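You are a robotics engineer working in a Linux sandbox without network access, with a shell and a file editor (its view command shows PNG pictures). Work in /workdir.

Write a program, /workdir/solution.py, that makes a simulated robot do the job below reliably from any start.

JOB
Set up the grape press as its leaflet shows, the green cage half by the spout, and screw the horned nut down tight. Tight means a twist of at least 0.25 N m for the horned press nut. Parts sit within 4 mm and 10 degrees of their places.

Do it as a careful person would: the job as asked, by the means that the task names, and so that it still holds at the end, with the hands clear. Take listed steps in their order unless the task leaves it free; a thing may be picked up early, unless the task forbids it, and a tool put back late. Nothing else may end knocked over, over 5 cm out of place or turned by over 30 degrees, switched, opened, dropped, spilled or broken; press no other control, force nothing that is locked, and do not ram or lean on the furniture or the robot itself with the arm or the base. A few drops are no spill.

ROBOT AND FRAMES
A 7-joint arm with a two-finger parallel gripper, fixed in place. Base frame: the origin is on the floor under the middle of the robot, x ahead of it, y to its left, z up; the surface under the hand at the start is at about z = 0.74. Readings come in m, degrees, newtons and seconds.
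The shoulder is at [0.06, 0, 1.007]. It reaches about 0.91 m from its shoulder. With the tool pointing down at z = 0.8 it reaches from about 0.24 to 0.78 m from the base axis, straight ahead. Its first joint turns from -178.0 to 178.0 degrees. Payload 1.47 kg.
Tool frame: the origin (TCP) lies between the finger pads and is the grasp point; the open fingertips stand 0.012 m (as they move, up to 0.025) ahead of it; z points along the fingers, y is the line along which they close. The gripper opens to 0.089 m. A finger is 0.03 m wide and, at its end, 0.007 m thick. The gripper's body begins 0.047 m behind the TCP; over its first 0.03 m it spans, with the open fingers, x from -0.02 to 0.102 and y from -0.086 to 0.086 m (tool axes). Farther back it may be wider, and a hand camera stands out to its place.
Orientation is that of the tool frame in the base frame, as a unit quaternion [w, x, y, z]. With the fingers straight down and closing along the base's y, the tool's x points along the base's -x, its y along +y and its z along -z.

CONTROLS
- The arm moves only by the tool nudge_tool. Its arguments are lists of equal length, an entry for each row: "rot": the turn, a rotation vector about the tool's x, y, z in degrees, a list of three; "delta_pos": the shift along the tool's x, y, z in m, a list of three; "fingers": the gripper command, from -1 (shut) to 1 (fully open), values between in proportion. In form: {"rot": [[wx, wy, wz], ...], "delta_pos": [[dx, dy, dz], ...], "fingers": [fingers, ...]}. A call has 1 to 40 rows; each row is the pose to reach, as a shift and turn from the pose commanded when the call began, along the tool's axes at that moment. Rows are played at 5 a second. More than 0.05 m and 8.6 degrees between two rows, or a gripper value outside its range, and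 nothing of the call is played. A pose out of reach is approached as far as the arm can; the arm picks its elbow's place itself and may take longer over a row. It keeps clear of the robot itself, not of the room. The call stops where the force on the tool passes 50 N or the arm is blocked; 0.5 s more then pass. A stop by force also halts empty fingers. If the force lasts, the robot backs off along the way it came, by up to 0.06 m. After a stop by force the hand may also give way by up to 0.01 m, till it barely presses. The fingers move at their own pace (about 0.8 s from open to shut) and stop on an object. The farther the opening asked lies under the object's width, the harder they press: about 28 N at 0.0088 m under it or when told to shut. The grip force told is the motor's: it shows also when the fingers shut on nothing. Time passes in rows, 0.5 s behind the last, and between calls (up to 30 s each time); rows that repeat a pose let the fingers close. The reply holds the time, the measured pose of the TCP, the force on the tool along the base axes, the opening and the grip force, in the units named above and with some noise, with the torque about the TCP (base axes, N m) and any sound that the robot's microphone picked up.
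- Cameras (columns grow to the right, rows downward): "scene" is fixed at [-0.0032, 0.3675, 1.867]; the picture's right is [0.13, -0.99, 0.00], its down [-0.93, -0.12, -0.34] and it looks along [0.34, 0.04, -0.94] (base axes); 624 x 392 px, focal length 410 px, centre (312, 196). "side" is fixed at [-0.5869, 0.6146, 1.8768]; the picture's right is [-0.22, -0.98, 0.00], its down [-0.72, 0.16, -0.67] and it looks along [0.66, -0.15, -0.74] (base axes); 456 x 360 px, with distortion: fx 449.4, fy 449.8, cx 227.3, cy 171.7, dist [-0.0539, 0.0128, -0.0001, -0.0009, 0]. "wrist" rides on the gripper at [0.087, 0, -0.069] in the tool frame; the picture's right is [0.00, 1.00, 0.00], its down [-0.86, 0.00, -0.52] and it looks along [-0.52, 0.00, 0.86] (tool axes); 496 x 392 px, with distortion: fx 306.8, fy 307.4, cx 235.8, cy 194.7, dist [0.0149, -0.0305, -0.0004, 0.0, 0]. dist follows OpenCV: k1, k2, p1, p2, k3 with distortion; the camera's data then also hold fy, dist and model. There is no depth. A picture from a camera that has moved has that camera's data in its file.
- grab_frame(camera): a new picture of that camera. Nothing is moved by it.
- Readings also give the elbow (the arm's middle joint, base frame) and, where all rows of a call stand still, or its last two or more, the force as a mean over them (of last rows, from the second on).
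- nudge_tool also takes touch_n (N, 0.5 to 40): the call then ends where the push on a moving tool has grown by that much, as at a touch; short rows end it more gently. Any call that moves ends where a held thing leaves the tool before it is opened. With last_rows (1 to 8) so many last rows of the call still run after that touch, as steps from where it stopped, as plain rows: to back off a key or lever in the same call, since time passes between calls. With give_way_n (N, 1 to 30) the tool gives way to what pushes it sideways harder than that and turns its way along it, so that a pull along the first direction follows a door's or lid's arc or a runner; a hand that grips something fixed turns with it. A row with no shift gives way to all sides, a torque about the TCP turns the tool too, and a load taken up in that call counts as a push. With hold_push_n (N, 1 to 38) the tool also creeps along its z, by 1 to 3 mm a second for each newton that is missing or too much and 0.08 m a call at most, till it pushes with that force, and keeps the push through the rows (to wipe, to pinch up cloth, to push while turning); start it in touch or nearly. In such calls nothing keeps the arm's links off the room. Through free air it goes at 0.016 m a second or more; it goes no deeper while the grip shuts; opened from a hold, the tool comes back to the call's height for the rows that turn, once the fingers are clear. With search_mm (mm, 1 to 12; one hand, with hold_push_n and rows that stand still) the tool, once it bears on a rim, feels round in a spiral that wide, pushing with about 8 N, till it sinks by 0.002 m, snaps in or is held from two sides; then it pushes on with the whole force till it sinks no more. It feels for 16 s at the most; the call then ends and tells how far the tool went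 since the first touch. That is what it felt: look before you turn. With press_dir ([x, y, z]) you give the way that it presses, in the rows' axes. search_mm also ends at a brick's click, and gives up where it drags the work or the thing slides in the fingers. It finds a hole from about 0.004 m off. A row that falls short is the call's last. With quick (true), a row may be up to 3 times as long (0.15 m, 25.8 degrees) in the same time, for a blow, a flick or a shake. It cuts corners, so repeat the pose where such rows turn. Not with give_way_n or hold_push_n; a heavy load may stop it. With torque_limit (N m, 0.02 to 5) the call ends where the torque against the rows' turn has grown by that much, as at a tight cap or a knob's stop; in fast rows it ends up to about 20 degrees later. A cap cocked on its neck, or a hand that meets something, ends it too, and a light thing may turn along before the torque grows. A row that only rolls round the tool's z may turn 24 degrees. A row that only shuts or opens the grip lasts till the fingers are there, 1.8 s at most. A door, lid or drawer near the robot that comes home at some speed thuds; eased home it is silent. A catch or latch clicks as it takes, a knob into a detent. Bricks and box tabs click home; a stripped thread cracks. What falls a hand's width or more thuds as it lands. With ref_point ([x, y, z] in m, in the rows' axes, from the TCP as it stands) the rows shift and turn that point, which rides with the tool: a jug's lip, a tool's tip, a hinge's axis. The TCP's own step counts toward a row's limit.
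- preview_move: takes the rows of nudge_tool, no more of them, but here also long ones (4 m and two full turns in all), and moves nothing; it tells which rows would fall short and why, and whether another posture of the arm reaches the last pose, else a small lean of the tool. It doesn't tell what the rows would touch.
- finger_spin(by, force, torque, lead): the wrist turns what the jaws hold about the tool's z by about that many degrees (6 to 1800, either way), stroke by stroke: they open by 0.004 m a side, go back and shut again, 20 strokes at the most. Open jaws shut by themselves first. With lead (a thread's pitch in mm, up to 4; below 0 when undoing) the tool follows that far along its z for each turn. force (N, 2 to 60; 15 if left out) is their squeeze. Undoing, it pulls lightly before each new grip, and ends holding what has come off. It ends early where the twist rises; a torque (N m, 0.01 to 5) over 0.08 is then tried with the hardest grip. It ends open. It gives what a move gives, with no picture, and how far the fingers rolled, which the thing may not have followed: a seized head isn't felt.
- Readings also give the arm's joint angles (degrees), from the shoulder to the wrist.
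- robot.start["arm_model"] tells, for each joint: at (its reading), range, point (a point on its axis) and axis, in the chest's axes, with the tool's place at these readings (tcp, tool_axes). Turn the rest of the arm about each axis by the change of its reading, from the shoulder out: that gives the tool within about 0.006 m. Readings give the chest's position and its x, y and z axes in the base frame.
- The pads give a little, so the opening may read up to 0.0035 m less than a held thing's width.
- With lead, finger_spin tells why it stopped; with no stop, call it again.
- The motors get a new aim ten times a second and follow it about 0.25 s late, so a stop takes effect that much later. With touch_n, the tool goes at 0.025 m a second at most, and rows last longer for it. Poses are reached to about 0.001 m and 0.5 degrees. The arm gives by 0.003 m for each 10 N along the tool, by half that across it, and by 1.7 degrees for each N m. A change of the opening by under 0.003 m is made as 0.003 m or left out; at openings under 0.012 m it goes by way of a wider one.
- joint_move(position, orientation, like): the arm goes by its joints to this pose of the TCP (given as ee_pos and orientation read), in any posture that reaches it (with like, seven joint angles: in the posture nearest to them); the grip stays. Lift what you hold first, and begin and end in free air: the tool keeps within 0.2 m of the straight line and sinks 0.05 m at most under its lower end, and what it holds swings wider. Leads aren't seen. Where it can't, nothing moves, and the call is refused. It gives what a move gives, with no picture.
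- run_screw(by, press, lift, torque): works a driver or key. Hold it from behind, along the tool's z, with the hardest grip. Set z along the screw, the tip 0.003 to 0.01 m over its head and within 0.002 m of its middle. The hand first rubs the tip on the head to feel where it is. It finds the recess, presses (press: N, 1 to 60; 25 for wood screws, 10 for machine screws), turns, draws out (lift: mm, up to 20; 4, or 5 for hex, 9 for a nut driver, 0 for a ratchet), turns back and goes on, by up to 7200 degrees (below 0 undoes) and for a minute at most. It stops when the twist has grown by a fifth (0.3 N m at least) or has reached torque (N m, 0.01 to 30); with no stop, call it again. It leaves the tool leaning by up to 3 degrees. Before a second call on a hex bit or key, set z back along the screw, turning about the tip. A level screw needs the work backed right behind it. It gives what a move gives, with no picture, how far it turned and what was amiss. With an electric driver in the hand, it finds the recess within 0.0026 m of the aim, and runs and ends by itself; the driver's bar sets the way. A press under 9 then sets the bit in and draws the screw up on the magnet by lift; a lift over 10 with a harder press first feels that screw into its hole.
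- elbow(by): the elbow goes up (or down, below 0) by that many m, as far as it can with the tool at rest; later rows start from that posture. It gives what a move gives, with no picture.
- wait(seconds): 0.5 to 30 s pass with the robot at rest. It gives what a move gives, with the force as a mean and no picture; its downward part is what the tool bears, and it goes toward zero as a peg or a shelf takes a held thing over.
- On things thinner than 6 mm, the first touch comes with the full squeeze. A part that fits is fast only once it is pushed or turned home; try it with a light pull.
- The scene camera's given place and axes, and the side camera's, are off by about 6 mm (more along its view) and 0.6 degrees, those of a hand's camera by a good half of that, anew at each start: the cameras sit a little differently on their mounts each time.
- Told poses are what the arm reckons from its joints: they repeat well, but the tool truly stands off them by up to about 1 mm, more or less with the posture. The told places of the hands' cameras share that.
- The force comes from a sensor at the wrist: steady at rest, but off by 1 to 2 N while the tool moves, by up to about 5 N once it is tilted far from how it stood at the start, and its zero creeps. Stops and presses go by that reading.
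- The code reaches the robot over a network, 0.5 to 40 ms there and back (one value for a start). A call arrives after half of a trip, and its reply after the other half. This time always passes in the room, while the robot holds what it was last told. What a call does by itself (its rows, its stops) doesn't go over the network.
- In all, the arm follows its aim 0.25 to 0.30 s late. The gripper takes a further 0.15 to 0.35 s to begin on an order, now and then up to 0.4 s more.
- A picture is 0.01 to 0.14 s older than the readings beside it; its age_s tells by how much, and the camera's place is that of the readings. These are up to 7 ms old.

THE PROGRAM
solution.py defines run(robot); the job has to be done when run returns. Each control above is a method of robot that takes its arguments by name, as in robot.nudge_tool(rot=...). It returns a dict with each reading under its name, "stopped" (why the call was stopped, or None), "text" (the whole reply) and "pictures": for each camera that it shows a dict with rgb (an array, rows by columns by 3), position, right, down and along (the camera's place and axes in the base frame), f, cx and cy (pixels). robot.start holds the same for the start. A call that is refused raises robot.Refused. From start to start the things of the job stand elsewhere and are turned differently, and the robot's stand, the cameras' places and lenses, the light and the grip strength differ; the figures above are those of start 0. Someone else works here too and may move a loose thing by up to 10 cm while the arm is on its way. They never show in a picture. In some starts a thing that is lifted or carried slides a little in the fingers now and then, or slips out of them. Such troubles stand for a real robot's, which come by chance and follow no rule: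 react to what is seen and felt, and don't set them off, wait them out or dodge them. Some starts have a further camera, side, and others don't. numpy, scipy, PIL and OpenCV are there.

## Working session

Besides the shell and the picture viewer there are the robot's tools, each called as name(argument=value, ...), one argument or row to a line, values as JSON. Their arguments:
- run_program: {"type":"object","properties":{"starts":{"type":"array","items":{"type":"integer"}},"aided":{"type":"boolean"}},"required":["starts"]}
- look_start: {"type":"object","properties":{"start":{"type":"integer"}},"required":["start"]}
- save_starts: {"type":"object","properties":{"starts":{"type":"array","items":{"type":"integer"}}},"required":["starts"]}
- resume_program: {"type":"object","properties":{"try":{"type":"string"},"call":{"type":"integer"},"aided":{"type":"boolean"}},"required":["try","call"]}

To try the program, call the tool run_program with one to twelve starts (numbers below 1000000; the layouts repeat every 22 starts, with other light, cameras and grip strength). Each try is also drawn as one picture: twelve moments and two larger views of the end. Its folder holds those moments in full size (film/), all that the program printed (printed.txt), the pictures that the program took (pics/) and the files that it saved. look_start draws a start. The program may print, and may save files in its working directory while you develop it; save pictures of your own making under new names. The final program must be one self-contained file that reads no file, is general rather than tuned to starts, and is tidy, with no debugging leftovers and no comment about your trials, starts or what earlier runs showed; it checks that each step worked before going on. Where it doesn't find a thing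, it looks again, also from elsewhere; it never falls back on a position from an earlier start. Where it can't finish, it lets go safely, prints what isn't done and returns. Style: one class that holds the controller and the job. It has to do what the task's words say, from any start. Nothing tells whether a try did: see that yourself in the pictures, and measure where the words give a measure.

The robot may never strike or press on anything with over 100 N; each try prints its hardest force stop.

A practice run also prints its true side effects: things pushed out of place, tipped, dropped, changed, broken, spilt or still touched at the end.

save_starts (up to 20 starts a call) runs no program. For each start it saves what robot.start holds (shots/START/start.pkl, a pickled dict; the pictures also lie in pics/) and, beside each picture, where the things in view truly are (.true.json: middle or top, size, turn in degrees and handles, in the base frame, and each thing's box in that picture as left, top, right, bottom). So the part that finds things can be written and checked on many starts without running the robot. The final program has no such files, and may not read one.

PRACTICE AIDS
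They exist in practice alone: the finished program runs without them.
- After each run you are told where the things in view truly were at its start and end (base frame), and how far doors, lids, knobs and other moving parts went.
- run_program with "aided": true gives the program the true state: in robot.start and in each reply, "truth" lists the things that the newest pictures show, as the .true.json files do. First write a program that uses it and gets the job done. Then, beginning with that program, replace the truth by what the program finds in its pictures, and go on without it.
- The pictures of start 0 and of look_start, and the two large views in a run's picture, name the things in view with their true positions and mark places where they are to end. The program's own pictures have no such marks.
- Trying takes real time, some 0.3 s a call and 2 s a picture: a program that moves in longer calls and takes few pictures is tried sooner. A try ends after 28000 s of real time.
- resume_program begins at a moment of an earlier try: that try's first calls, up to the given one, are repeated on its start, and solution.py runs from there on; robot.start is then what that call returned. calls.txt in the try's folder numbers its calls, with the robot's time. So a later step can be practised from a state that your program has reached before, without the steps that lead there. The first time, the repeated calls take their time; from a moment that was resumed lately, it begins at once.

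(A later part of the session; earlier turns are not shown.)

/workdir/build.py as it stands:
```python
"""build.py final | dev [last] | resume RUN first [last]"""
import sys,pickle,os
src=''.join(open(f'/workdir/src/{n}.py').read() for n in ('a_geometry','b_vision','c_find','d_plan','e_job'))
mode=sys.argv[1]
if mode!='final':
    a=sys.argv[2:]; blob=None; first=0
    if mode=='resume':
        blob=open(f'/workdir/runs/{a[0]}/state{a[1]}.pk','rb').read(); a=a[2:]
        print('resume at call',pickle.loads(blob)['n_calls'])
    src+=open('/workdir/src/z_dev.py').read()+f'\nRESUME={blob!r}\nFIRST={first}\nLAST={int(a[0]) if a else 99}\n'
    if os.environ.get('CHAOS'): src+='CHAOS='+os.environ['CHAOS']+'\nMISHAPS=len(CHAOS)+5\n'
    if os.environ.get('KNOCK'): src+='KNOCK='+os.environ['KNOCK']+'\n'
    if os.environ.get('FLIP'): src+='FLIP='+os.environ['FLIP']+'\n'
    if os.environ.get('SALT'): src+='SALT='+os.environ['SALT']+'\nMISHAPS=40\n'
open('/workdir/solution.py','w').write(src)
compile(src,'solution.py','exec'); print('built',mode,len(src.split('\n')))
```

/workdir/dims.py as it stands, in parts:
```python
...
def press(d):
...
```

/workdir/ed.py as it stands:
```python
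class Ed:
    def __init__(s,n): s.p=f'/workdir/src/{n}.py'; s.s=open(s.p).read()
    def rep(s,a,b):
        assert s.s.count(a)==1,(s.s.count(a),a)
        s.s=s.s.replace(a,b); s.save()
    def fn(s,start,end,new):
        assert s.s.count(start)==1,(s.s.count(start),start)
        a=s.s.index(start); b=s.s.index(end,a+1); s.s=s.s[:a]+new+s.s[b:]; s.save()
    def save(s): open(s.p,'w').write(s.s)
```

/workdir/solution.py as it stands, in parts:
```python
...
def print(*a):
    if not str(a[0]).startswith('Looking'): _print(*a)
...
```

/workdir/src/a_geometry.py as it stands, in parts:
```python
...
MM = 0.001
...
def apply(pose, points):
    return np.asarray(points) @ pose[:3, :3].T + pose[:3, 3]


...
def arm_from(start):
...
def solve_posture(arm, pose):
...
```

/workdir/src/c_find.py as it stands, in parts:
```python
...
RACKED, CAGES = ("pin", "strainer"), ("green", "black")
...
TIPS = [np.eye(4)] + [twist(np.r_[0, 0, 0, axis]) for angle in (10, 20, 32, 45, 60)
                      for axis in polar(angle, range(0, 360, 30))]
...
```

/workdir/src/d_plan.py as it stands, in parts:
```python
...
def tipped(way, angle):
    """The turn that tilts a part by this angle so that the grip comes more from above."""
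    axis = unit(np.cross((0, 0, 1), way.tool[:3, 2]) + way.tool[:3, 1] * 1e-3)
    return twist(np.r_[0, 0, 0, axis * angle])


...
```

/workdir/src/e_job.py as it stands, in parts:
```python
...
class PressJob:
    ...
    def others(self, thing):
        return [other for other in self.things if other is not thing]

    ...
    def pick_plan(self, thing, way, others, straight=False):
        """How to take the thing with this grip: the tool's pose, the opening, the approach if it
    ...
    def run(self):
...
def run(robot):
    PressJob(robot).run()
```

resume_program(
  try="049_start79",
  call=631,
)

```text
start 79: the program ran to its end; ended at 1572 s after 115 calls; force stops 0; side effects: none; picture: runs/051_start79/film.png
truly, at the start (base frame, m): black-banded cage half middle [0.298, 0.647, 0.781], turned -55.0 degrees; green-banded cage half middle [0.155, 0.571, 0.781], turned -38.0 degrees; half-moon board middle [0.538, 0.436, 0.756], turned -68.0 degrees; half-moon board middle [0.688, 0.304, 0.756], turned -69.0 degrees; press block middle [0.272, 0.301, 0.752], turned 73.0 degrees; press block middle [0.437, 0.276, 0.752], turned 59.0 degrees; press block middle [0.531, 0.254, 0.752], turned 41.0 degrees; press block middle [0.581, 0.221, 0.752], turned 41.0 degrees; press block middle [0.617, 0.162, 0.752], turned 25.0 degrees; press block middle [0.731, 0.147, 0.752], turned 31.0 degrees; spindle sleeve middle [0.308, 0.2, 0.77], turned -25.0 degrees; red pressure plate middle [0.08, 0.468, 0.75], turned -16.0 degrees; brass thrust ring middle [0.221, 0.412, 0.744], turned -12.0 degrees; cage pin middle [0.428, 0.144, 0.779], turned -45.0 degrees; cage pin middle [0.459, 0.114, 0.779], turned -45.0 degrees; brass spout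 strainer middle [0.495, 0.078, 0.775], turned 45.0 degrees
truly, at the end (base frame, m): black-banded cage half middle [0.4, 0.472, 0.817], turned 135.0 degrees; green-banded cage half middle [0.35, 0.42, 0.817], turned -45.0 degrees; half-moon board middle [0.547, 0.543, 0.756], turned -43.0 degrees; half-moon board middle [0.399, 0.471, 0.793], turned -45.0 degrees; press block middle [0.272, 0.301, 0.752], turned 73.0 degrees; press block middle [0.437, 0.276, 0.752], turned 59.0 degrees; press block middle [0.531, 0.254, 0.752], turned 41.0 degrees; press block middle [0.581, 0.221, 0.752], turned 41.0 degrees; press block middle [0.617, 0.162, 0.752], turned 25.0 degrees; press block middle [0.731, 0.147, 0.752], turned 31.0 degrees; spindle sleeve middle [0.376, 0.445, 0.806], turned 32.0 degrees; red pressure plate middle [0.079, 0.468, 0.75], turned -16.0 degrees; brass thrust ring middle [0.231, 0.413, 0.744], turned -3.0 degrees; cage pin middle [0.428, 0.144, 0.779], turned -45.0 degrees; cage pin middle [0.459, 0.114, 0.779], turned -45.0 degrees; brass spout strainer middle [0.291, 0.361, 0.796], turned -45.0 degrees
```

```bash
cd /workdir && python3 build.py final && awk 'length>110{print FILENAME": "FNR": "length}' src/[a-e]_*.py; python3 - <<'E'
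import ast,re,collections
s=open('/workdir/solution.py').read()
t=ast.parse(s)
words=collections.Counter(re.findall(r'[A-Za-z_]\w*',s))
for n in ast.walk(t):
    if isinstance(n,(ast.FunctionDef,ast.ClassDef)):
        if words[n.name]<2: print('unused def',n.name)
        if isinstance(n,ast.FunctionDef):
            loads={x.id for x in ast.walk(n) if isinstance(x,ast.Name) and isinstance(x.ctx,ast.Load)}
            stores={x.id for x in ast.walk(n) if isinstance(x,ast.Name) and isinstance(x.ctx,ast.Store)}|{a.arg for a in n.args.args}
            u=stores-loads-{'_'}
            if u: print('unused in',n.name,u)
            if not ast.get_docstring(n) and n.end_lineno-n.lineno>7: print('  no doc',n.name)
for n in t.body:
    if isinstance(n,ast.Assign):
        for x in ast.walk(n.targets[0]):
            if isinstance(x,ast.Name) and words[x.id]<2: print('unused const',x.id)
    if isinstance(n,(ast.Import,ast.ImportFrom)):
        for a in n.names:
            if words[a.asname or a.name]<2: print('unused import',a.name)
E
grep -n "#" solution.py | grep -v -- "-----"
```

```text
built final 1909
src/c_find.py: 241: 113
src/c_find.py: 242: 112
src/d_plan.py: 85: 115
src/e_job.py: 545: 112
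src/e_job.py: 561: 111
  no doc arm_from
  no doc solve_posture
unused in resting_poses {'score'}
  no doc weigh
unused def __init__
  no doc __init__
unused in hand_points {'self'}
  no doc run
95:# A model is a list of pieces. An "edge" piece holds samples of [point, direction, radius]; a
96:# radius makes the sample the outline of a round body. A "solid" piece is a convex body.
369:    limits[3], limits[5, 0] = (25, 168), 7    # the elbow stays bent, the hand clear of the arm
722:    if name == "sleeve":    # it takes on the colours round it
731:        if cv2.contourArea(patch) > 2500:    # the leaflet, whose drawings could mislead
837:        buried *= not any(sits(name, pose, seat, 1.3) for seat in seats)    # the models have no bores
840:        spared = dict(board=0.15, plate=0.35).get(name, 0) * (pose[2, 2] < -0.3)    # its faintest edges
930:    pinches = dict(    # point, width, yaw, roll
955:# The tilts at which a part may be left on the table, the best first. All other parts are flat
956:# and fall upright even from a steep tilt.
995:    if name == "strainer":    # its slot holds it more exactly than it can be seen
1002:CRUISE = 235    # mm over the table at which the hand and its load clear everything
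1003:LEEWAY = 21     # mm that a carried part keeps over the table
1004:SAG = 11        # mm more that it keeps over things, in case it slides down in the fingers
1005:TIGHT = 0.5     # N m
1006:TRIES = 8       # so often a step may fail before the job is given up
1007:MOVES = 70      # so many moves the whole job may take
1015:        self.aim = self.tool    # the pose last commanded
1016:        self.fingers = OPEN     # the opening asked, in mm
1017:        self.mount = CAMERA     # the wrist camera in the tool frame
1020:        self.area = None        # the bounds of the table top that is known
1021:        self.things = []        # all that is known to stand on the table or in the press
1023:        self.slots = {}         # for each kind, the slot of the rack that was emptied last
1024:        self.focus = None       # where the part in work was last known to be
1025:        self.grips = lru_cache(None)(grips)    # kept, so that their costs can follow how they fare
1629:        thing.least = max(1, min(self.width, way.width) - 5 - 4 * (way.slack > 5))    # the opening
1664:            thing.in_hand = inv(view.tool) @ raised(expected, -45)    # it may dangle
1679:        for wide in (0.25, 0.4):    # so much of the way in from the lobby is left for the last
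1729:        plan.pick.way.cost += 0.7    # if this try fails, another grip is preferred
1866:        for task, thing in product(self.to_do()[:1], self.loose()):    # it may have fallen into place
```

```bash
cd /workdir && python3 - <<'E'
from ed import Ed
e=Ed('c_find')
e.rep("""            trials = [(turns_by[k], np.c_[places, heights[k]][(tips == k) | (k == 0)]) for k in range(len(TIPS))]
            trials += [(turns_by[0], np.c_[places, z + depth][heights[0] > z + depth + 4 * MM]) for z in floors]
            for turn, middles in (trial for trial in trials if len(trial[1])):
""","""            rests = [(turn, np.c_[places, heights[k]][(tips == k) | (k == 0)])
                     for k, turn in enumerate(turns_by)]
            rests += [(turns_by[0], np.c_[places, z + depth][heights[0] > z + depth + 4 * MM])
                      for z in floors]
            for turn, middles in (rest for rest in rests if len(rest[1])):
""")
e.rep("for score, turn, middle in sorted(found","for _, turn, middle in sorted(found")
e=Ed('d_plan')
e.rep("""        plate=[((x, 0, 5), *way) for x in (-32, 32) for way in ((48, 0, 0), (9, 0, 90))] + [((0, 0, 5), 48, 0, 0)],
""","""        plate=([((x, 0, 5), *way) for x in (-32, 32) for way in ((48, 0, 0), (9, 0, 90))]
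               + [((0, 0, 5), 48, 0, 0)]),
""")
e=Ed('e_job')
e.rep("""            for pick in filter(None, (self.pick_plan(part, way, self.others(part)) for part in parts if place)):
""","""            picks = (self.pick_plan(part, way, self.others(part)) for part in parts if place)
            for pick in filter(None, picks):
""")
e.rep("""            options = ((pick, pick.thing.pose if angle is None else tipped(pick.way, angle)) for pick in picks)
""","""            options = ((p, p.thing.pose if angle is None else tipped(p.way, angle)) for p in picks)
""")
e.rep("""class PressJob:
    def __init__""","""class PressJob:
    \"\"\"Controls the arm, keeps track of the things on the table and builds the press.\"\"\"

    def __init__""")
e.rep("""    def run(self):
        try:""","""    def run(self):
        \"\"\"Does the whole job, leaves the hand clear and tells what is not done.\"\"\"
        try:""")
e.rep("""        thing.least = max(1, min(self.width, way.width) - 5 - 4 * (way.slack > 5))    # the opening
""","""        thing.least_width = max(1, min(self.width, way.width) - 5 - 4 * (way.slack > 5))
""")
e.rep("self.width < self.held.least or","self.width < self.held.least_width or")
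e.rep("""        outward = np.sign(apply(inv(pose), self.press.pose[:3, 3])[1]) * -1
""","""        outward = -np.sign(apply(inv(pose), self.press.pose[:3, 3])[1])
""")
e.rep("""                rivals = [thing for thing in self.things if thing.name != "rack"
                          or name not in RACKED]
""","""                rivals = [thing for thing in self.things if thing.name != "rack" or name not in RACKED]
""")
e=Ed('a_geometry')
e.rep("""def arm_from(start):
""","""def arm_from(start):
    \"\"\"The arm's joints in the base frame, with the ranges that they are to keep to.\"\"\"
""")
e.rep("""def solve_posture(arm, pose):
""","""def solve_posture(arm, pose):
    \"\"\"Joint angles for the pose by Newton's method, the third joint at rest; NaN if there are none.\"\"\"
""")
E
awk 'length>110{print FILENAME": "FNR": "length}' src/[a-e]_*.py; python3 build.py dev
```

```text
built dev 2171
```

run_program(
  starts=[81,82,83,84,85,86,87,88,89,90,91,92],
)

```text
start 81: the program ran to its end; ended at 1675 s after 840 calls; force stops 0; side effects: none; picture: runs/052_start81/film.png
truly, at the start (base frame, m): black-banded cage half middle [0.284, 0.683, 0.781], turned -56.0 degrees; green-banded cage half middle [0.178, 0.568, 0.781], turned -38.0 degrees; half-moon board middle [0.567, 0.419, 0.756], turned -46.0 degrees; half-moon board middle [0.745, 0.288, 0.756], turned -77.0 degrees; press block middle [0.466, 0.363, 0.752], turned 63.0 degrees; press block middle [0.503, 0.305, 0.752], turned 43.0 degrees; press block middle [0.493, 0.218, 0.752], turned 52.0 degrees; press block middle [0.544, 0.168, 0.752], turned 48.0 degrees; press block middle [0.626, 0.159, 0.752], turned 32.0 degrees; press block middle [0.707, 0.119, 0.752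], turned 82.0 degrees; spindle sleeve middle [0.353, 0.256, 0.77], turned -11.0 degrees; red pressure plate middle [0.069, 0.48, 0.75], turned -45.0 degrees; brass thrust ring middle [0.184, 0.396, 0.744], turned -21.0 degrees; cage pin middle [0.428, 0.144, 0.779], turned -45.0 degrees; cage pin middle [0.459, 0.114, 0.779], turned -45.0 degrees; brass spout strainer middle [0.495, 0.078, 0.775], turned 45.0 degrees
truly, at the end (base frame, m): black-banded cage half middle [0.401, 0.472, 0.817], turned 135.0 degrees; green-banded cage half middle [0.349, 0.419, 0.817], turned -45.0 degrees; half-moon board middle [0.4, 0.47, 0.792], turned -45.0 degrees; half-moon board middle [0.35, 0.422, 0.792], turned 135.0 degrees; press block middle [0.393, 0.427, 0.85], turned -138.0 degrees; press block middle [0.396, 0.426, 0.802], turned 40.0 degrees; press block middle [0.356, 0.466, 0.802], turned 49.0 degrees; press block middle [0.394, 0.466, 0.826], turned 132.0 degrees; press block middle [0.354, 0.429, 0.826], turned -47.0 degrees; press block middle [0.358, 0.468, 0.85], turned 41.0 degrees; spindle sleeve middle [0.375, 0.446, 0.806], turned -86.0 degrees; red pressure plate middle [0.375, 0.447, 0.872], turned -49.0 degrees; brass thrust ring middle [0.375, 0.447, 0.886], turned -100.0 degrees; cage pin middle [0.443, 0.377, 0.833], turned -180.0 degrees; cage pin middle [0.307, 0.514, 0.833], turned 120.0 degrees; brass spout strainer middle [0.291, 0.362, 0.795], turned 135.0 degrees
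The press is set up and tight.

start 82: the program ran to its end; ended at 1666 s after 830 calls; force stops 0; side effects: none; picture: runs/052_start82/film.png
truly, at the start (base frame, m): black-banded cage half middle [0.22, 0.699, 0.781], turned -43.0 degrees; green-banded cage half middle [0.162, 0.581, 0.781], turned -40.0 degrees; half-moon board middle [0.555, 0.369, 0.756], turned -53.0 degrees; half-moon board middle [0.734, 0.228, 0.756], turned -54.0 degrees; press block middle [0.329, 0.312, 0.752], turned 35.0 degrees; press block middle [0.483, 0.269, 0.752], turned 44.0 degrees; press block middle [0.516, 0.231, 0.752], turned 52.0 degrees; press block middle [0.637, 0.304, 0.752], turned 40.0 degrees; press block middle [0.623, 0.183, 0.752], turned 32.0 degrees; press block middle [0.566, 0.02, 0.752], turned 20.0 degrees; spindle sleeve middle [0.362, 0.233, 0.77], turned -15.0 degrees; red pressure plate middle [0.081, 0.481, 0.75], turned -54.0 degrees; brass thrust ring middle [0.172, 0.387, 0.744], turned -71.0 degrees; cage pin middle [0.428, 0.144, 0.779], turned -45.0 degrees; cage pin middle [0.459, 0.114, 0.779], turned -45.0 degrees; brass spout strainer middle [0.495, 0.078, 0.775], turned 45.0 degrees
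truly, at the end (base frame, m): black-banded cage half middle [0.401, 0.471, 0.817], turned 135.0 degrees; green-banded cage half middle [0.349, 0.419, 0.817], turned -45.0 degrees; half-moon board middle [0.4, 0.47, 0.792], turned -45.0 degrees; half-moon board middle [0.351, 0.42, 0.792], turned 135.0 degrees; press block middle [0.396, 0.425, 0.802], turned -140.0 degrees; press block middle [0.357, 0.467, 0.802], turned -131.0 degrees; press block middle [0.394, 0.466, 0.826], turned 133.0 degrees; press block middle [0.354, 0.429, 0.826], turned -47.0 degrees; press block middle [0.357, 0.466, 0.85], turned -140.0 degrees; press block middle [0.393, 0.425, 0.85], turned 41.0 degrees; spindle sleeve middle [0.375, 0.446, 0.806], turned 60.0 degrees; red pressure plate middle [0.375, 0.447, 0.871], turned -50.0 degrees; brass thrust ring middle [0.376, 0.446, 0.886], turned -45.0 degrees; cage pin middle [0.444, 0.377, 0.833], turned 180.0 degrees; cage pin middle [0.307, 0.513, 0.833], turned 46.0 degrees; brass spout strainer middle [0.29, 0.361, 0.795], turned -45.0 degrees
The press is set up and tight.

start 83: the program ran to its end; ended at 1712 s after 870 calls; force stops 0; side effects: none; picture: runs/052_start83/film.png
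truly, at the start (base frame, m): black-banded cage half middle [0.275, 0.651, 0.781], turned -44.0 degrees; green-banded cage half middle [0.127, 0.605, 0.781], turned -39.0 degrees; half-moon board middle [0.551, 0.384, 0.756], turned -37.0 degrees; half-moon board middle [0.773, 0.315, 0.756], turned -35.0 degrees; press block middle [0.419, 0.254, 0.752], turned 45.0 degrees; press block middle [0.483, 0.25, 0.752], turned 43.0 degrees; press block middle [0.506, 0.209, 0.752], turned 46.0 degrees; press block middle [0.559, 0.174, 0.752], turned 56.0 degrees; press block middle [0.66, 0.193, 0.752], turned 35.0 degrees; press block middle [0.712, 0.17, 0.752], turned 39.0 degrees; spindle sleeve middle [0.301, 0.265, 0.77], turned -29.0 degrees; red pressure plate middle [0.081, 0.479, 0.75], turned -27.0 degrees; brass thrust ring middle [0.2, 0.327, 0.744], turned -48.0 degrees; cage pin middle [0.428, 0.144, 0.779], turned -45.0 degrees; cage pin middle [0.459, 0.114, 0.779], turned -45.0 degrees; brass spout strainer middle [0.495, 0.078, 0.775], turned 45.0 degrees
truly, at the end (base frame, m): black-banded cage half middle [0.401, 0.472, 0.817], turned 135.0 degrees; green-banded cage half middle [0.349, 0.419, 0.817], turned -45.0 degrees; half-moon board middle [0.4, 0.469, 0.792], turned -45.0 degrees; half-moon board middle [0.35, 0.421, 0.792], turned 136.0 degrees; press block middle [0.395, 0.426, 0.802], turned -140.0 degrees; press block middle [0.392, 0.465, 0.826], turned -44.0 degrees; press block middle [0.355, 0.427, 0.826], turned 136.0 degrees; press block middle [0.356, 0.466, 0.802], turned 48.0 degrees; press block middle [0.356, 0.465, 0.85], turned -134.0 degrees; press block middle [0.395, 0.427, 0.85], turned 46.0 degrees; spindle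 sleeve middle [0.374, 0.446, 0.806], turned 46.0 degrees; red pressure plate middle [0.375, 0.445, 0.872], turned 136.0 degrees; brass thrust ring middle [0.376, 0.445, 0.886], turned -47.0 degrees; cage pin middle [0.442, 0.377, 0.833], turned -180.0 degrees; cage pin middle [0.306, 0.514, 0.833], turned 75.0 degrees; brass spout strainer middle [0.292, 0.363, 0.795], turned -45.0 degrees
The press is set up and tight.

start 84: the program ran to its end; ended at 1799 s after 903 calls; force stops 0; side effects: none; picture: runs/052_start84/film.png
truly, at the start (base frame, m): black-banded cage half middle [0.235, 0.694, 0.781], turned -54.0 degrees; green-banded cage half middle [0.172, 0.556, 0.781], turned -48.0 degrees; half-moon board middle [0.535, 0.398, 0.756], turned -61.0 degrees; half-moon board middle [0.7, 0.236, 0.756], turned -44.0 degrees; press block middle [0.359, 0.267, 0.752], turned 47.0 degrees; press block middle [0.485, 0.259, 0.752], turned 51.0 degrees; press block middle [0.508, 0.203, 0.752], turned 51.0 degrees; press block middle [0.576, 0.19, 0.752], turned 48.0 degrees; press block middle [0.58, 0.124, 0.752], turned 41.0 degrees; press block middle [0.581, 0.049, 0.752], turned 58.0 degrees; spindle sleeve middle [0.25, 0.247, 0.77], turned -50.0 degrees; red pressure plate middle [0.058, 0.469, 0.75], turned -42.0 degrees; brass thrust ring middle [0.135, 0.416, 0.744], turned -34.0 degrees; cage pin middle [0.428, 0.144, 0.779], turned -45.0 degrees; cage pin middle [0.459, 0.114, 0.779], turned -45.0 degrees; brass spout strainer middle [0.495, 0.078, 0.775], turned 45.0 degrees
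truly, at the end (base frame, m): black-banded cage half middle [0.401, 0.471, 0.817], turned 135.0 degrees; green-banded cage half middle [0.349, 0.419, 0.817], turned -45.0 degrees; half-moon board middle [0.4, 0.47, 0.792], turned -45.0 degrees; half-moon board middle [0.352, 0.421, 0.792], turned 135.0 degrees; press block middle [0.396, 0.426, 0.802], turned 40.0 degrees; press block middle [0.357, 0.468, 0.802], turned 49.0 degrees; press block middle [0.395, 0.465, 0.826], turned 132.0 degrees; press block middle [0.354, 0.429, 0.826], turned 133.0 degrees; press block middle [0.358, 0.468, 0.85], turned 41.0 degrees; press block middle [0.393, 0.427, 0.85], turned 42.0 degrees; spindle sleeve middle [0.375, 0.446, 0.806], turned 39.0 degrees; red pressure plate middle [0.375, 0.446, 0.871], turned -49.0 degrees; brass thrust ring middle [0.375, 0.446, 0.886], turned -128.0 degrees; cage pin middle [0.444, 0.378, 0.833], turned -180.0 degrees; cage pin middle [0.306, 0.514, 0.833], turned 53.0 degrees; brass spout strainer middle [0.291, 0.363, 0.795], turned -45.0 degrees
The press is set up and tight.

start 85: the program ran to its end; ended at 1612 s after 824 calls; force stops 0; side effects: none; picture: runs/052_start85/film.png
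truly, at the start (base frame, m): black-banded cage half middle [0.223, 0.734, 0.781], turned -36.0 degrees; green-banded cage half middle [0.126, 0.627, 0.781], turned -43.0 degrees; half-moon board middle [0.53, 0.39, 0.756], turned -42.0 degrees; half-moon board middle [0.754, 0.277, 0.756], turned -43.0 degrees; press block middle [0.429, 0.297, 0.752], turned 40.0 degrees; press block middle [0.495, 0.27, 0.752], turned 57.0 degrees; press block middle [0.55, 0.242, 0.752], turned 37.0 degrees; press block middle [0.549, 0.163, 0.752], turned 40.0 degrees; press block middle [0.627, 0.176, 0.752], turned 45.0 degrees; press block middle [0.686, 0.106, 0.752], turned 79.0 degrees; spindle sleeve middle [0.349, 0.233, 0.77], turned -11.0 degrees; red pressure plate middle [0.128, 0.487, 0.75], turned -46.0 degrees; brass thrust ring middle [0.22, 0.41, 0.744], turned -49.0 degrees; cage pin middle [0.428, 0.144, 0.779], turned -45.0 degrees; cage pin middle [0.459, 0.114, 0.779], turned -45.0 degrees; brass spout strainer middle [0.495, 0.078, 0.775], turned 45.0 degrees
truly, at the end (base frame, m): black-banded cage half middle [0.401, 0.472, 0.817], turned 135.0 degrees; green-banded cage half middle [0.349, 0.419, 0.817], turned -45.0 degrees; half-moon board middle [0.4, 0.471, 0.792], turned -45.0 degrees; half-moon board middle [0.351, 0.421, 0.792], turned 135.0 degrees; press block middle [0.396, 0.427, 0.802], turned 40.0 degrees; press block middle [0.356, 0.466, 0.802], turned 49.0 degrees; press block middle [0.394, 0.464, 0.826], turned 132.0 degrees; press block middle [0.356, 0.428, 0.826], turned -48.0 degrees; press block middle [0.358, 0.467, 0.85], turned 41.0 degrees; press block middle [0.393, 0.426, 0.85], turned 42.0 degrees; spindle sleeve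 middle [0.374, 0.446, 0.806], turned -11.0 degrees; red pressure plate middle [0.375, 0.446, 0.871], turned -49.0 degrees; brass thrust ring middle [0.376, 0.446, 0.886], turned 127.0 degrees; cage pin middle [0.443, 0.377, 0.833], turned 180.0 degrees; cage pin middle [0.306, 0.514, 0.833], turned 15.0 degrees; brass spout strainer middle [0.291, 0.362, 0.796], turned -45.0 degrees
The press is set up and tight.

start 86: the program ran to its end; ended at 849 s after 423 calls; force stops 0; side effects: none; picture: runs/052_start86/film.png
truly, at the start (base frame, m): black-banded cage half middle [0.283, 0.734, 0.781], turned -51.0 degrees; green-banded cage half middle [0.174, 0.573, 0.781], turned -42.0 degrees; half-moon board middle [0.53, 0.387, 0.756], turned -52.0 degrees; half-moon board middle [0.66, 0.254, 0.756], turned -48.0 degrees; press block middle [0.327, 0.283, 0.752], turned 48.0 degrees; press block middle [0.475, 0.239, 0.752], turned 37.0 degrees; press block middle [0.51, 0.194, 0.752], turned 53.0 degrees; press block middle [0.57, 0.178, 0.752], turned 45.0 degrees; press block middle [0.612, 0.142, 0.752], turned 38.0 degrees; press block middle [0.703, 0.152, 0.752], turned 47.0 degrees; spindle sleeve middle [0.38, 0.209, 0.77], turned -40.0 degrees; red pressure plate middle [0.098, 0.472, 0.75], turned -18.0 degrees; brass thrust ring middle [0.159, 0.351, 0.744], turned -53.0 degrees; cage pin middle [0.428, 0.144, 0.779], turned -45.0 degrees; cage pin middle [0.459, 0.114, 0.779], turned -45.0 degrees; brass spout strainer middle [0.495, 0.078, 0.775], turned 45.0 degrees
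truly, at the end (base frame, m): black-banded cage half middle [0.283, 0.734, 0.781], turned -51.0 degrees; green-banded cage half middle [0.174, 0.573, 0.781], turned -42.0 degrees; half-moon board middle [0.399, 0.47, 0.793], turned -45.0 degrees; half-moon board middle [0.35, 0.421, 0.793], turned 135.0 degrees; press block middle [0.356, 0.466, 0.802], turned 50.0 degrees; press block middle [0.475, 0.239, 0.752], turned 37.0 degrees; press block middle [0.504, 0.207, 0.752], turned 52.0 degrees; press block middle [0.395, 0.427, 0.802], turned 40.0 degrees; press block middle [0.612, 0.142, 0.752], turned 38.0 degrees; press block middle [0.703, 0.152, 0.752], turned 47.0 degrees; spindle sleeve middle [0.375, 0.445, 0.806], turned -13.0 degrees; red pressure plate middle [0.098, 0.472, 0.75], turned -18.0 degrees; brass thrust ring middle [0.159, 0.351, 0.744], turned -53.0 degrees; cage pin middle [0.428, 0.144, 0.779], turned -45.0 degrees; cage pin middle [0.459, 0.114, 0.779], turned -45.0 degrees; brass spout strainer middle [0.291, 0.363, 0.795], turned -45.0 degrees
gave up 6: the block slipped out of the fingers

start 87: the program ran to its end; ended at 1638 s after 815 calls; force stops 0; side effects: none; picture: runs/052_start87/film.png
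truly, at the start (base frame, m): black-banded cage half middle [0.288, 0.754, 0.781], turned -56.0 degrees; green-banded cage half middle [0.196, 0.634, 0.781], turned -53.0 degrees; half-moon board middle [0.586, 0.372, 0.756], turned -51.0 degrees; half-moon board middle [0.724, 0.206, 0.756], turned -37.0 degrees; press block middle [0.428, 0.285, 0.752], turned 49.0 degrees; press block middle [0.467, 0.24, 0.752], turned 26.0 degrees; press block middle [0.533, 0.214, 0.752], turned 40.0 degrees; press block middle [0.551, 0.151, 0.752], turned 47.0 degrees; press block middle [0.619, 0.14, 0.752], turned 46.0 degrees; press block middle [0.599, 0.039, 0.752], turned 36.0 degrees; spindle sleeve middle [0.342, 0.3, 0.77], turned -63.0 degrees; red pressure plate middle [0.129, 0.491, 0.75], turned -30.0 degrees; brass thrust ring middle [0.192, 0.374, 0.744], turned -62.0 degrees; cage pin middle [0.428, 0.144, 0.779], turned -45.0 degrees; cage pin middle [0.459, 0.114, 0.779], turned -45.0 degrees; brass spout strainer middle [0.495, 0.078, 0.775], turned 45.0 degrees
truly, at the end (base frame, m): black-banded cage half middle [0.401, 0.471, 0.817], turned 135.0 degrees; green-banded cage half middle [0.348, 0.419, 0.817], turned -45.0 degrees; half-moon board middle [0.4, 0.47, 0.792], turned -45.0 degrees; half-moon board middle [0.35, 0.421, 0.792], turned 134.0 degrees; press block middle [0.396, 0.426, 0.802], turned 41.0 degrees; press block middle [0.355, 0.466, 0.802], turned 50.0 degrees; press block middle [0.392, 0.465, 0.826], turned 135.0 degrees; press block middle [0.355, 0.426, 0.826], turned 136.0 degrees; press block middle [0.355, 0.463, 0.85], turned 46.0 degrees; press block middle [0.395, 0.426, 0.85], turned 46.0 degrees; spindle sleeve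 middle [0.375, 0.446, 0.806], turned 28.0 degrees; red pressure plate middle [0.375, 0.445, 0.872], turned 136.0 degrees; brass thrust ring middle [0.375, 0.444, 0.886], turned -61.0 degrees; cage pin middle [0.443, 0.377, 0.833], turned 180.0 degrees; cage pin middle [0.306, 0.513, 0.833], turned 45.0 degrees; brass spout strainer middle [0.291, 0.362, 0.795], turned -45.0 degrees
The press is set up and tight.

start 88: the program ran to its end; ended at 1705 s after 852 calls; force stops 0; side effects: none; picture: runs/052_start88/film.png
truly, at the start (base frame, m): black-banded cage half middle [0.285, 0.693, 0.781], turned -76.0 degrees; green-banded cage half middle [0.151, 0.603, 0.781], turned -45.0 degrees; half-moon board middle [0.539, 0.393, 0.756], turned -65.0 degrees; half-moon board middle [0.719, 0.216, 0.756], turned -58.0 degrees; press block middle [0.436, 0.305, 0.752], turned 73.0 degrees; press block middle [0.489, 0.25, 0.752], turned 43.0 degrees; press block middle [0.544, 0.226, 0.752], turned 39.0 degrees; press block middle [0.564, 0.179, 0.752], turned 48.0 degrees; press block middle [0.606, 0.136, 0.752], turned 39.0 degrees; press block middle [0.666, 0.088, 0.752], turned 68.0 degrees; spindle sleeve middle [0.263, 0.254, 0.77], turned -52.0 degrees; red pressure plate middle [0.11, 0.519, 0.75], turned -48.0 degrees; brass thrust ring middle [0.198, 0.416, 0.744], turned -34.0 degrees; cage pin middle [0.428, 0.144, 0.779], turned -45.0 degrees; cage pin middle [0.459, 0.114, 0.779], turned -45.0 degrees; brass spout strainer middle [0.495, 0.078, 0.775], turned 45.0 degrees
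truly, at the end (base frame, m): black-banded cage half middle [0.4, 0.472, 0.817], turned 135.0 degrees; green-banded cage half middle [0.348, 0.42, 0.817], turned -45.0 degrees; half-moon board middle [0.399, 0.47, 0.792], turned -45.0 degrees; half-moon board middle [0.35, 0.421, 0.792], turned 135.0 degrees; press block middle [0.395, 0.425, 0.802], turned -140.0 degrees; press block middle [0.356, 0.466, 0.802], turned 50.0 degrees; press block middle [0.393, 0.465, 0.826], turned -46.0 degrees; press block middle [0.356, 0.427, 0.826], turned 135.0 degrees; press block middle [0.356, 0.466, 0.85], turned 44.0 degrees; press block middle [0.394, 0.426, 0.85], turned 44.0 degrees; spindle sleeve middle [0.374, 0.446, 0.806], turned -100.0 degrees; red pressure plate middle [0.375, 0.445, 0.872], turned 134.0 degrees; brass thrust ring middle [0.375, 0.445, 0.886], turned -50.0 degrees; cage pin middle [0.442, 0.378, 0.833], turned -180.0 degrees; cage pin middle [0.306, 0.514, 0.833], turned 57.0 degrees; brass spout strainer middle [0.291, 0.362, 0.796], turned -45.0 degrees
The press is set up and tight.

start 89: the program ran to its end; ended at 1676 s after 862 calls; force stops 0; side effects: none; picture: runs/052_start89/film.png
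truly, at the start (base frame, m): black-banded cage half middle [0.27, 0.638, 0.781], turned -44.0 degrees; green-banded cage half middle [0.151, 0.603, 0.781], turned -45.0 degrees; half-moon board middle [0.552, 0.379, 0.756], turned -10.0 degrees; half-moon board middle [0.704, 0.241, 0.756], turned -37.0 degrees; press block middle [0.414, 0.315, 0.752], turned 40.0 degrees; press block middle [0.463, 0.271, 0.752], turned 36.0 degrees; press block middle [0.51, 0.207, 0.752], turned 37.0 degrees; press block middle [0.587, 0.201, 0.752], turned 55.0 degrees; press block middle [0.626, 0.161, 0.752], turned 38.0 degrees; press block middle [0.635, 0.048, 0.752], turned 47.0 degrees; spindle sleeve middle [0.335, 0.222, 0.77], turned -33.0 degrees; red pressure plate middle [0.115, 0.5, 0.75], turned -65.0 degrees; brass thrust ring middle [0.227, 0.448, 0.744], turned -74.0 degrees; cage pin middle [0.428, 0.144, 0.779], turned -45.0 degrees; cage pin middle [0.459, 0.114, 0.779], turned -45.0 degrees; brass spout strainer middle [0.495, 0.078, 0.775], turned 45.0 degrees
truly, at the end (base frame, m): black-banded cage half middle [0.401, 0.472, 0.817], turned 135.0 degrees; green-banded cage half middle [0.349, 0.419, 0.817], turned -45.0 degrees; half-moon board middle [0.399, 0.471, 0.792], turned -45.0 degrees; half-moon board middle [0.351, 0.421, 0.792], turned 134.0 degrees; press block middle [0.395, 0.425, 0.85], turned 51.0 degrees; press block middle [0.395, 0.427, 0.802], turned 40.0 degrees; press block middle [0.356, 0.466, 0.802], turned 50.0 degrees; press block middle [0.393, 0.465, 0.826], turned 135.0 degrees; press block middle [0.356, 0.426, 0.826], turned -45.0 degrees; press block middle [0.356, 0.464, 0.85], turned 46.0 degrees; spindle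 sleeve middle [0.374, 0.446, 0.806], turned 42.0 degrees; red pressure plate middle [0.374, 0.444, 0.872], turned 136.0 degrees; brass thrust ring middle [0.375, 0.445, 0.886], turned 138.0 degrees; cage pin middle [0.442, 0.378, 0.833], turned 180.0 degrees; cage pin middle [0.306, 0.514, 0.833], turned 60.0 degrees; brass spout strainer middle [0.292, 0.362, 0.795], turned -45.0 degrees
The press is set up and tight.

start 90: the program ran to its end; ended at 1615 s after 821 calls; force stops 0; side effects: none; picture: runs/052_start90/film.png
truly, at the start (base frame, m): black-banded cage half middle [0.309, 0.763, 0.781], turned -73.0 degrees; green-banded cage half middle [0.157, 0.641, 0.781], turned -56.0 degrees; half-moon board middle [0.535, 0.421, 0.756], turned -38.0 degrees; half-moon board middle [0.697, 0.213, 0.756], turned -56.0 degrees; press block middle [0.424, 0.3, 0.752], turned 59.0 degrees; press block middle [0.477, 0.244, 0.752], turned 43.0 degrees; press block middle [0.552, 0.235, 0.752], turned 49.0 degrees; press block middle [0.572, 0.179, 0.752], turned 51.0 degrees; press block middle [0.592, 0.124, 0.752], turned 55.0 degrees; press block middle [0.616, 0.04, 0.752], turned 39.0 degrees; spindle sleeve middle [0.295, 0.22, 0.77], turned -67.0 degrees; red pressure plate middle [0.113, 0.505, 0.75], turned -54.0 degrees; brass thrust ring middle [0.222, 0.399, 0.744], turned -75.0 degrees; cage pin middle [0.428, 0.144, 0.779], turned -45.0 degrees; cage pin middle [0.459, 0.114, 0.779], turned -45.0 degrees; brass spout strainer middle [0.495, 0.078, 0.775], turned 45.0 degrees
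truly, at the end (base frame, m): black-banded cage half middle [0.401, 0.472, 0.817], turned 135.0 degrees; green-banded cage half middle [0.349, 0.42, 0.817], turned -45.0 degrees; half-moon board middle [0.399, 0.471, 0.792], turned -45.0 degrees; half-moon board middle [0.351, 0.42, 0.792], turned 134.0 degrees; press block middle [0.395, 0.426, 0.802], turned -140.0 degrees; press block middle [0.355, 0.465, 0.802], turned 50.0 degrees; press block middle [0.393, 0.465, 0.826], turned 135.0 degrees; press block middle [0.355, 0.426, 0.826], turned 136.0 degrees; press block middle [0.357, 0.463, 0.85], turned 46.0 degrees; press block middle [0.396, 0.425, 0.85], turned 46.0 degrees; spindle sleeve middle [0.375, 0.446, 0.806], turned 38.0 degrees; red pressure plate middle [0.376, 0.445, 0.872], turned 136.0 degrees; brass thrust ring middle [0.375, 0.444, 0.886], turned 166.0 degrees; cage pin middle [0.443, 0.377, 0.833], turned 180.0 degrees; cage pin middle [0.307, 0.514, 0.833], turned 30.0 degrees; brass spout strainer middle [0.291, 0.361, 0.795], turned -45.0 degrees
The press is set up and tight.

start 91: the program ran to its end; ended at 1704 s after 879 calls; force stops 0; side effects: none; picture: runs/052_start91/film.png
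truly, at the start (base frame, m): black-banded cage half middle [0.216, 0.715, 0.781], turned -34.0 degrees; green-banded cage half middle [0.178, 0.548, 0.781], turned -52.0 degrees; half-moon board middle [0.534, 0.42, 0.756], turned -60.0 degrees; half-moon board middle [0.713, 0.317, 0.756], turned -25.0 degrees; press block middle [0.432, 0.317, 0.752], turned 50.0 degrees; press block middle [0.443, 0.252, 0.752], turned 33.0 degrees; press block middle [0.537, 0.258, 0.752], turned 38.0 degrees; press block middle [0.549, 0.171, 0.752], turned 34.0 degrees; press block middle [0.584, 0.122, 0.752], turned 43.0 degrees; press block middle [0.637, 0.067, 0.752], turned 46.0 degrees; spindle sleeve middle [0.348, 0.214, 0.77], turned -61.0 degrees; red pressure plate middle [0.096, 0.461, 0.75], turned -54.0 degrees; brass thrust ring middle [0.227, 0.316, 0.744], turned -51.0 degrees; cage pin middle [0.428, 0.144, 0.779], turned -45.0 degrees; cage pin middle [0.459, 0.114, 0.779], turned -45.0 degrees; brass spout strainer middle [0.495, 0.078, 0.775], turned 45.0 degrees
truly, at the end (base frame, m): black-banded cage half middle [0.401, 0.472, 0.817], turned 135.0 degrees; green-banded cage half middle [0.348, 0.42, 0.817], turned -45.0 degrees; half-moon board middle [0.4, 0.47, 0.792], turned -45.0 degrees; half-moon board middle [0.35, 0.422, 0.792], turned 135.0 degrees; press block middle [0.355, 0.466, 0.802], turned -130.0 degrees; press block middle [0.396, 0.427, 0.802], turned 40.0 degrees; press block middle [0.394, 0.466, 0.826], turned 135.0 degrees; press block middle [0.356, 0.427, 0.826], turned -45.0 degrees; press block middle [0.358, 0.466, 0.85], turned 43.0 degrees; press block middle [0.396, 0.427, 0.85], turned 44.0 degrees; spindle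 sleeve middle [0.375, 0.446, 0.806], turned 30.0 degrees; red pressure plate middle [0.376, 0.446, 0.871], turned -47.0 degrees; brass thrust ring middle [0.376, 0.446, 0.886], turned -68.0 degrees; cage pin middle [0.443, 0.378, 0.833], turned 180.0 degrees; cage pin middle [0.306, 0.514, 0.833], turned 90.0 degrees; brass spout strainer middle [0.291, 0.362, 0.795], turned -45.0 degrees
The press is set up and tight.

start 92: the program ran to its end; ended at 1849 s after 940 calls; force stops 0; side effects: none; picture: runs/052_start92/film.png
truly, at the start (base frame, m): black-banded cage half middle [0.211, 0.709, 0.781], turned -48.0 degrees; green-banded cage half middle [0.149, 0.586, 0.781], turned -40.0 degrees; half-moon board middle [0.586, 0.363, 0.756], turned -34.0 degrees; half-moon board middle [0.72, 0.196, 0.756], turned -59.0 degrees; press block middle [0.421, 0.312, 0.752], turned 66.0 degrees; press block middle [0.474, 0.25, 0.752], turned 27.0 degrees; press block middle [0.549, 0.223, 0.752], turned 45.0 degrees; press block middle [0.564, 0.179, 0.752], turned 48.0 degrees; press block middle [0.593, 0.13, 0.752], turned 61.0 degrees; press block middle [0.596, 0.021, 0.752], turned 50.0 degrees; spindle sleeve middle [0.356, 0.253, 0.77], turned -57.0 degrees; red pressure plate middle [0.062, 0.473, 0.75], turned -50.0 degrees; brass thrust ring middle [0.204, 0.321, 0.744], turned -13.0 degrees; cage pin middle [0.428, 0.144, 0.779], turned -45.0 degrees; cage pin middle [0.459, 0.114, 0.779], turned -45.0 degrees; brass spout strainer middle [0.495, 0.078, 0.775], turned 45.0 degrees
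truly, at the end (base frame, m): black-banded cage half middle [0.401, 0.472, 0.817], turned 135.0 degrees; green-banded cage half middle [0.348, 0.42, 0.817], turned -45.0 degrees; half-moon board middle [0.402, 0.469, 0.792], turned -45.0 degrees; half-moon board middle [0.351, 0.421, 0.792], turned 135.0 degrees; press block middle [0.396, 0.425, 0.802], turned 50.0 degrees; press block middle [0.358, 0.466, 0.802], turned 48.0 degrees; press block middle [0.395, 0.427, 0.85], turned 44.0 degrees; press block middle [0.358, 0.465, 0.85], turned -137.0 degrees; press block middle [0.395, 0.465, 0.826], turned -47.0 degrees; press block middle [0.355, 0.428, 0.826], turned 134.0 degrees; spindle sleeve middle [0.374, 0.446, 0.806], turned -144.0 degrees; red pressure plate middle [0.375, 0.447, 0.871], turned -47.0 degrees; brass thrust ring middle [0.375, 0.447, 0.886], turned -105.0 degrees; cage pin middle [0.442, 0.378, 0.833], turned -180.0 degrees; cage pin middle [0.307, 0.513, 0.833], turned -15.0 degrees; brass spout strainer middle [0.292, 0.363, 0.795], turned 135.0 degrees
The press is set up and tight.
```

```bash
cd /workdir && python3 sm.py 052 | cut -c1-900; grep -n "step 6 after" runs/052_start86/log.txt; sed -n '/=== step 6/,$p' runs/052_start86/log.txt | grep -v "^    \|^> \|  pic\|relocate" | cut -c1-250 | head -70
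```

```text
052_start81 last step 17 
  s3 staged:board
052_start82 last step 17
052_start83 last step 17 
  s1 catch1 
  s3 staged:board
052_start84 last step 17 
  s2 @108 p25 grasp: fingers closed to 0 mm on board now board[-30 214 0|168] todo 15; @149 p35 carry: board slipped out of fingers now board[-32 187 0|168] todo 15; 
  s10 slide5/1
052_start85 last step 17
052_start86 last step 6 
  s1 slide16/1 catch1 catch4 catch10 
  s4 @215 p46 carry: block slipped out of fingers now block[81 273 0|-175] todo 13; 
  s6 @322 p68 carry: block slipped out of fingers now block[81 272 0|-175] todo 11; @366 p78 carry: block slipped out of fingers now block[85 272 0|-174] todo 11; @409 p88 carry: block slipped out of fingers GAVE UP 6;
052_start87 last step 17
052_start88 last step 17 
  s5 slide5/3 
  s7 @277 p57 carry: block slipped out of fingers now block[85 195 0|-116] todo 10;
052_start89 last step 17 
  s6 @242 p51 carry: block slipped out of fingers now block[21 322 0|-169] todo 11; 
  s15 slide5/1
052_start90 last step 17
052_start91 last step 17 
  s7 @274 p56 grasp: fingers closed to 0 mm on block now block[2 330 0|168] todo 10;
052_start92 last step 17 
  s1 @73 p21 carry: sleeve slipped out of fingers check strays sleeve[-29 -1 47|72 89 0]; now sleeve[-29 -1 47|72 89 0] todo 16; 
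  s2 @140 p33 carry: board slipped out of fingers now board[-55 195 0|-171] todo 15; 
  s5 slide5/3 
  s11 slide4/1 
  s14 @574 p111 carry: plate slipped out of fingers now plate[158 -188 0|-34] todo 3;
247:=== step 6 after call 322
286:=== step 6 after call 366
325:=== step 6 after call 409
=== step 6 after call 322
  plan block [81.7 273.0 0.0|-175.2 0.0 0.0] lean 8 app None pads [-35.   0.  20.] [180.   8.] tcp 29.9 open 38 cost 4.6 seat [-27.0 -0.0 74.2|90.0 0.0 0.0]
  (plan took 9.6s cpu)
  refit block 0.82 n113 [ 0.06 -0.55  0.03  0.    0.   -0.09] -> [82.0 273.4 0.0|-175.3 0.0 0.0]
  332 nudge4 t655.3 [118.4 276.1 30.7|4.5 8.0 -179.8] F[-0.2, -0.3, 0.0] w24.1 
  grasp block 0.79 n55 [ 0.15  0.06  0.04  0.14 -0.12 -0.1 ]
  way 54 82,273,38 93,264,58 75,225,59 44,174,53 2,109,91 -29,56,110 -48,12,110 -36,0,106
! carry: the block slipped out of the fingers
! put: the block slipped out of the fingers
! fit_in: the block slipped out of the fingers
=== step r after call 337
  hunt block 1.14 (0.77; next 0.61) at [81.2 272.7 -0.7|-175.0 -0.4 -0.9] pics 76 centre [ 89. 274.]
  (whereabouts took 5.2s cpu)
  (check_seated took 5.6s cpu)
# now block[81.3 272.5 0.0|-175.0 0.0 0.0] todo 11
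  (recover took 30.3s cpu)
=== step 6 after call 366
  plan block [81.3 272.5 0.0|-175.0 0.0 0.0] lean 8 app None pads [35.  0. 20.] [0. 8.] tcp 29.9 open 33.0 cost 4.8 seat [-27.0 -0.0 74.2|-90.0 0.0 0.0]
  (plan took 9.2s cpu)
  refit block 0.88 n113 [-0.26 -0.37 -0.13  0.    0.   -0.04] -> [81.7 272.6 -0.1|-175.1 0.0 0.0]
  375 nudge4 t749.1 [44.9 269.6 29.6|-174.8 8.0 179.8] F[-0.1, -0.4, -0.1] w24.1 
  grasp block 0.79 n63 [-0.78 -0.97  0.06  0.01  0.02 -0.05]
  way 27 83,273,55 36,209,56 -11,136,83 -45,79,99 -60,46,106 -67,16,106 -59,0,106 -36,0,106
! carry: the block slipped out of the fingers
! put: the block slipped out of the fingers
! fit_in: the block slipped out of the fingers
=== step r after call 380
  hunt block 1.13 (0.77; next 0.65) at [85.8 272.6 -0.7|-174.7 -0.2 -0.8] pics 86 centre [ 65. 250.]
  (whereabouts took 5.6s cpu)
  (check_seated took 6.1s cpu)
# now block[85.9 272.5 0.0|-174.7 0.0 0.0] todo 11
  (recover took 30.6s cpu)
=== step 6 after call 409
  plan block [85.9 272.5 0.0|-174.7 0.0 0.0] lean 0 app None pads [-40.   0.  20.] [180.   0.] tcp 35.0 open 38 cost 4.8 seat [-27.0 -0.0 74.2|90.0 0.0 0.0]
  (plan took 9.2s cpu)
  refit block 0.84 n115 [ 0.15 -0.1   0.03  0.    0.   -0.05] -> [85.8 272.6 0.0|-174.8 0.0 0.0]
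  418 nudge4 t843.3 [125.6 275.8 35.0|5.3 0.1 -180.0] F[-0.2, -0.2, 0.2] w24.1 
  grasp block 0.74 n37 [ 0.13 -0.28  0.02  0.02 -0.01 -0.4 ]
  way 56 86,272,52 70,238,56 52,198,56 34,158,83 16,119,83 -1,79,83 -19,39,128 -37,0,127
! carry: the block slipped out of the fingers
! put: the block slipped out of the fingers
! fit_in: the block slipped out of the fingers
# GAVE UP 6
=== step end
```

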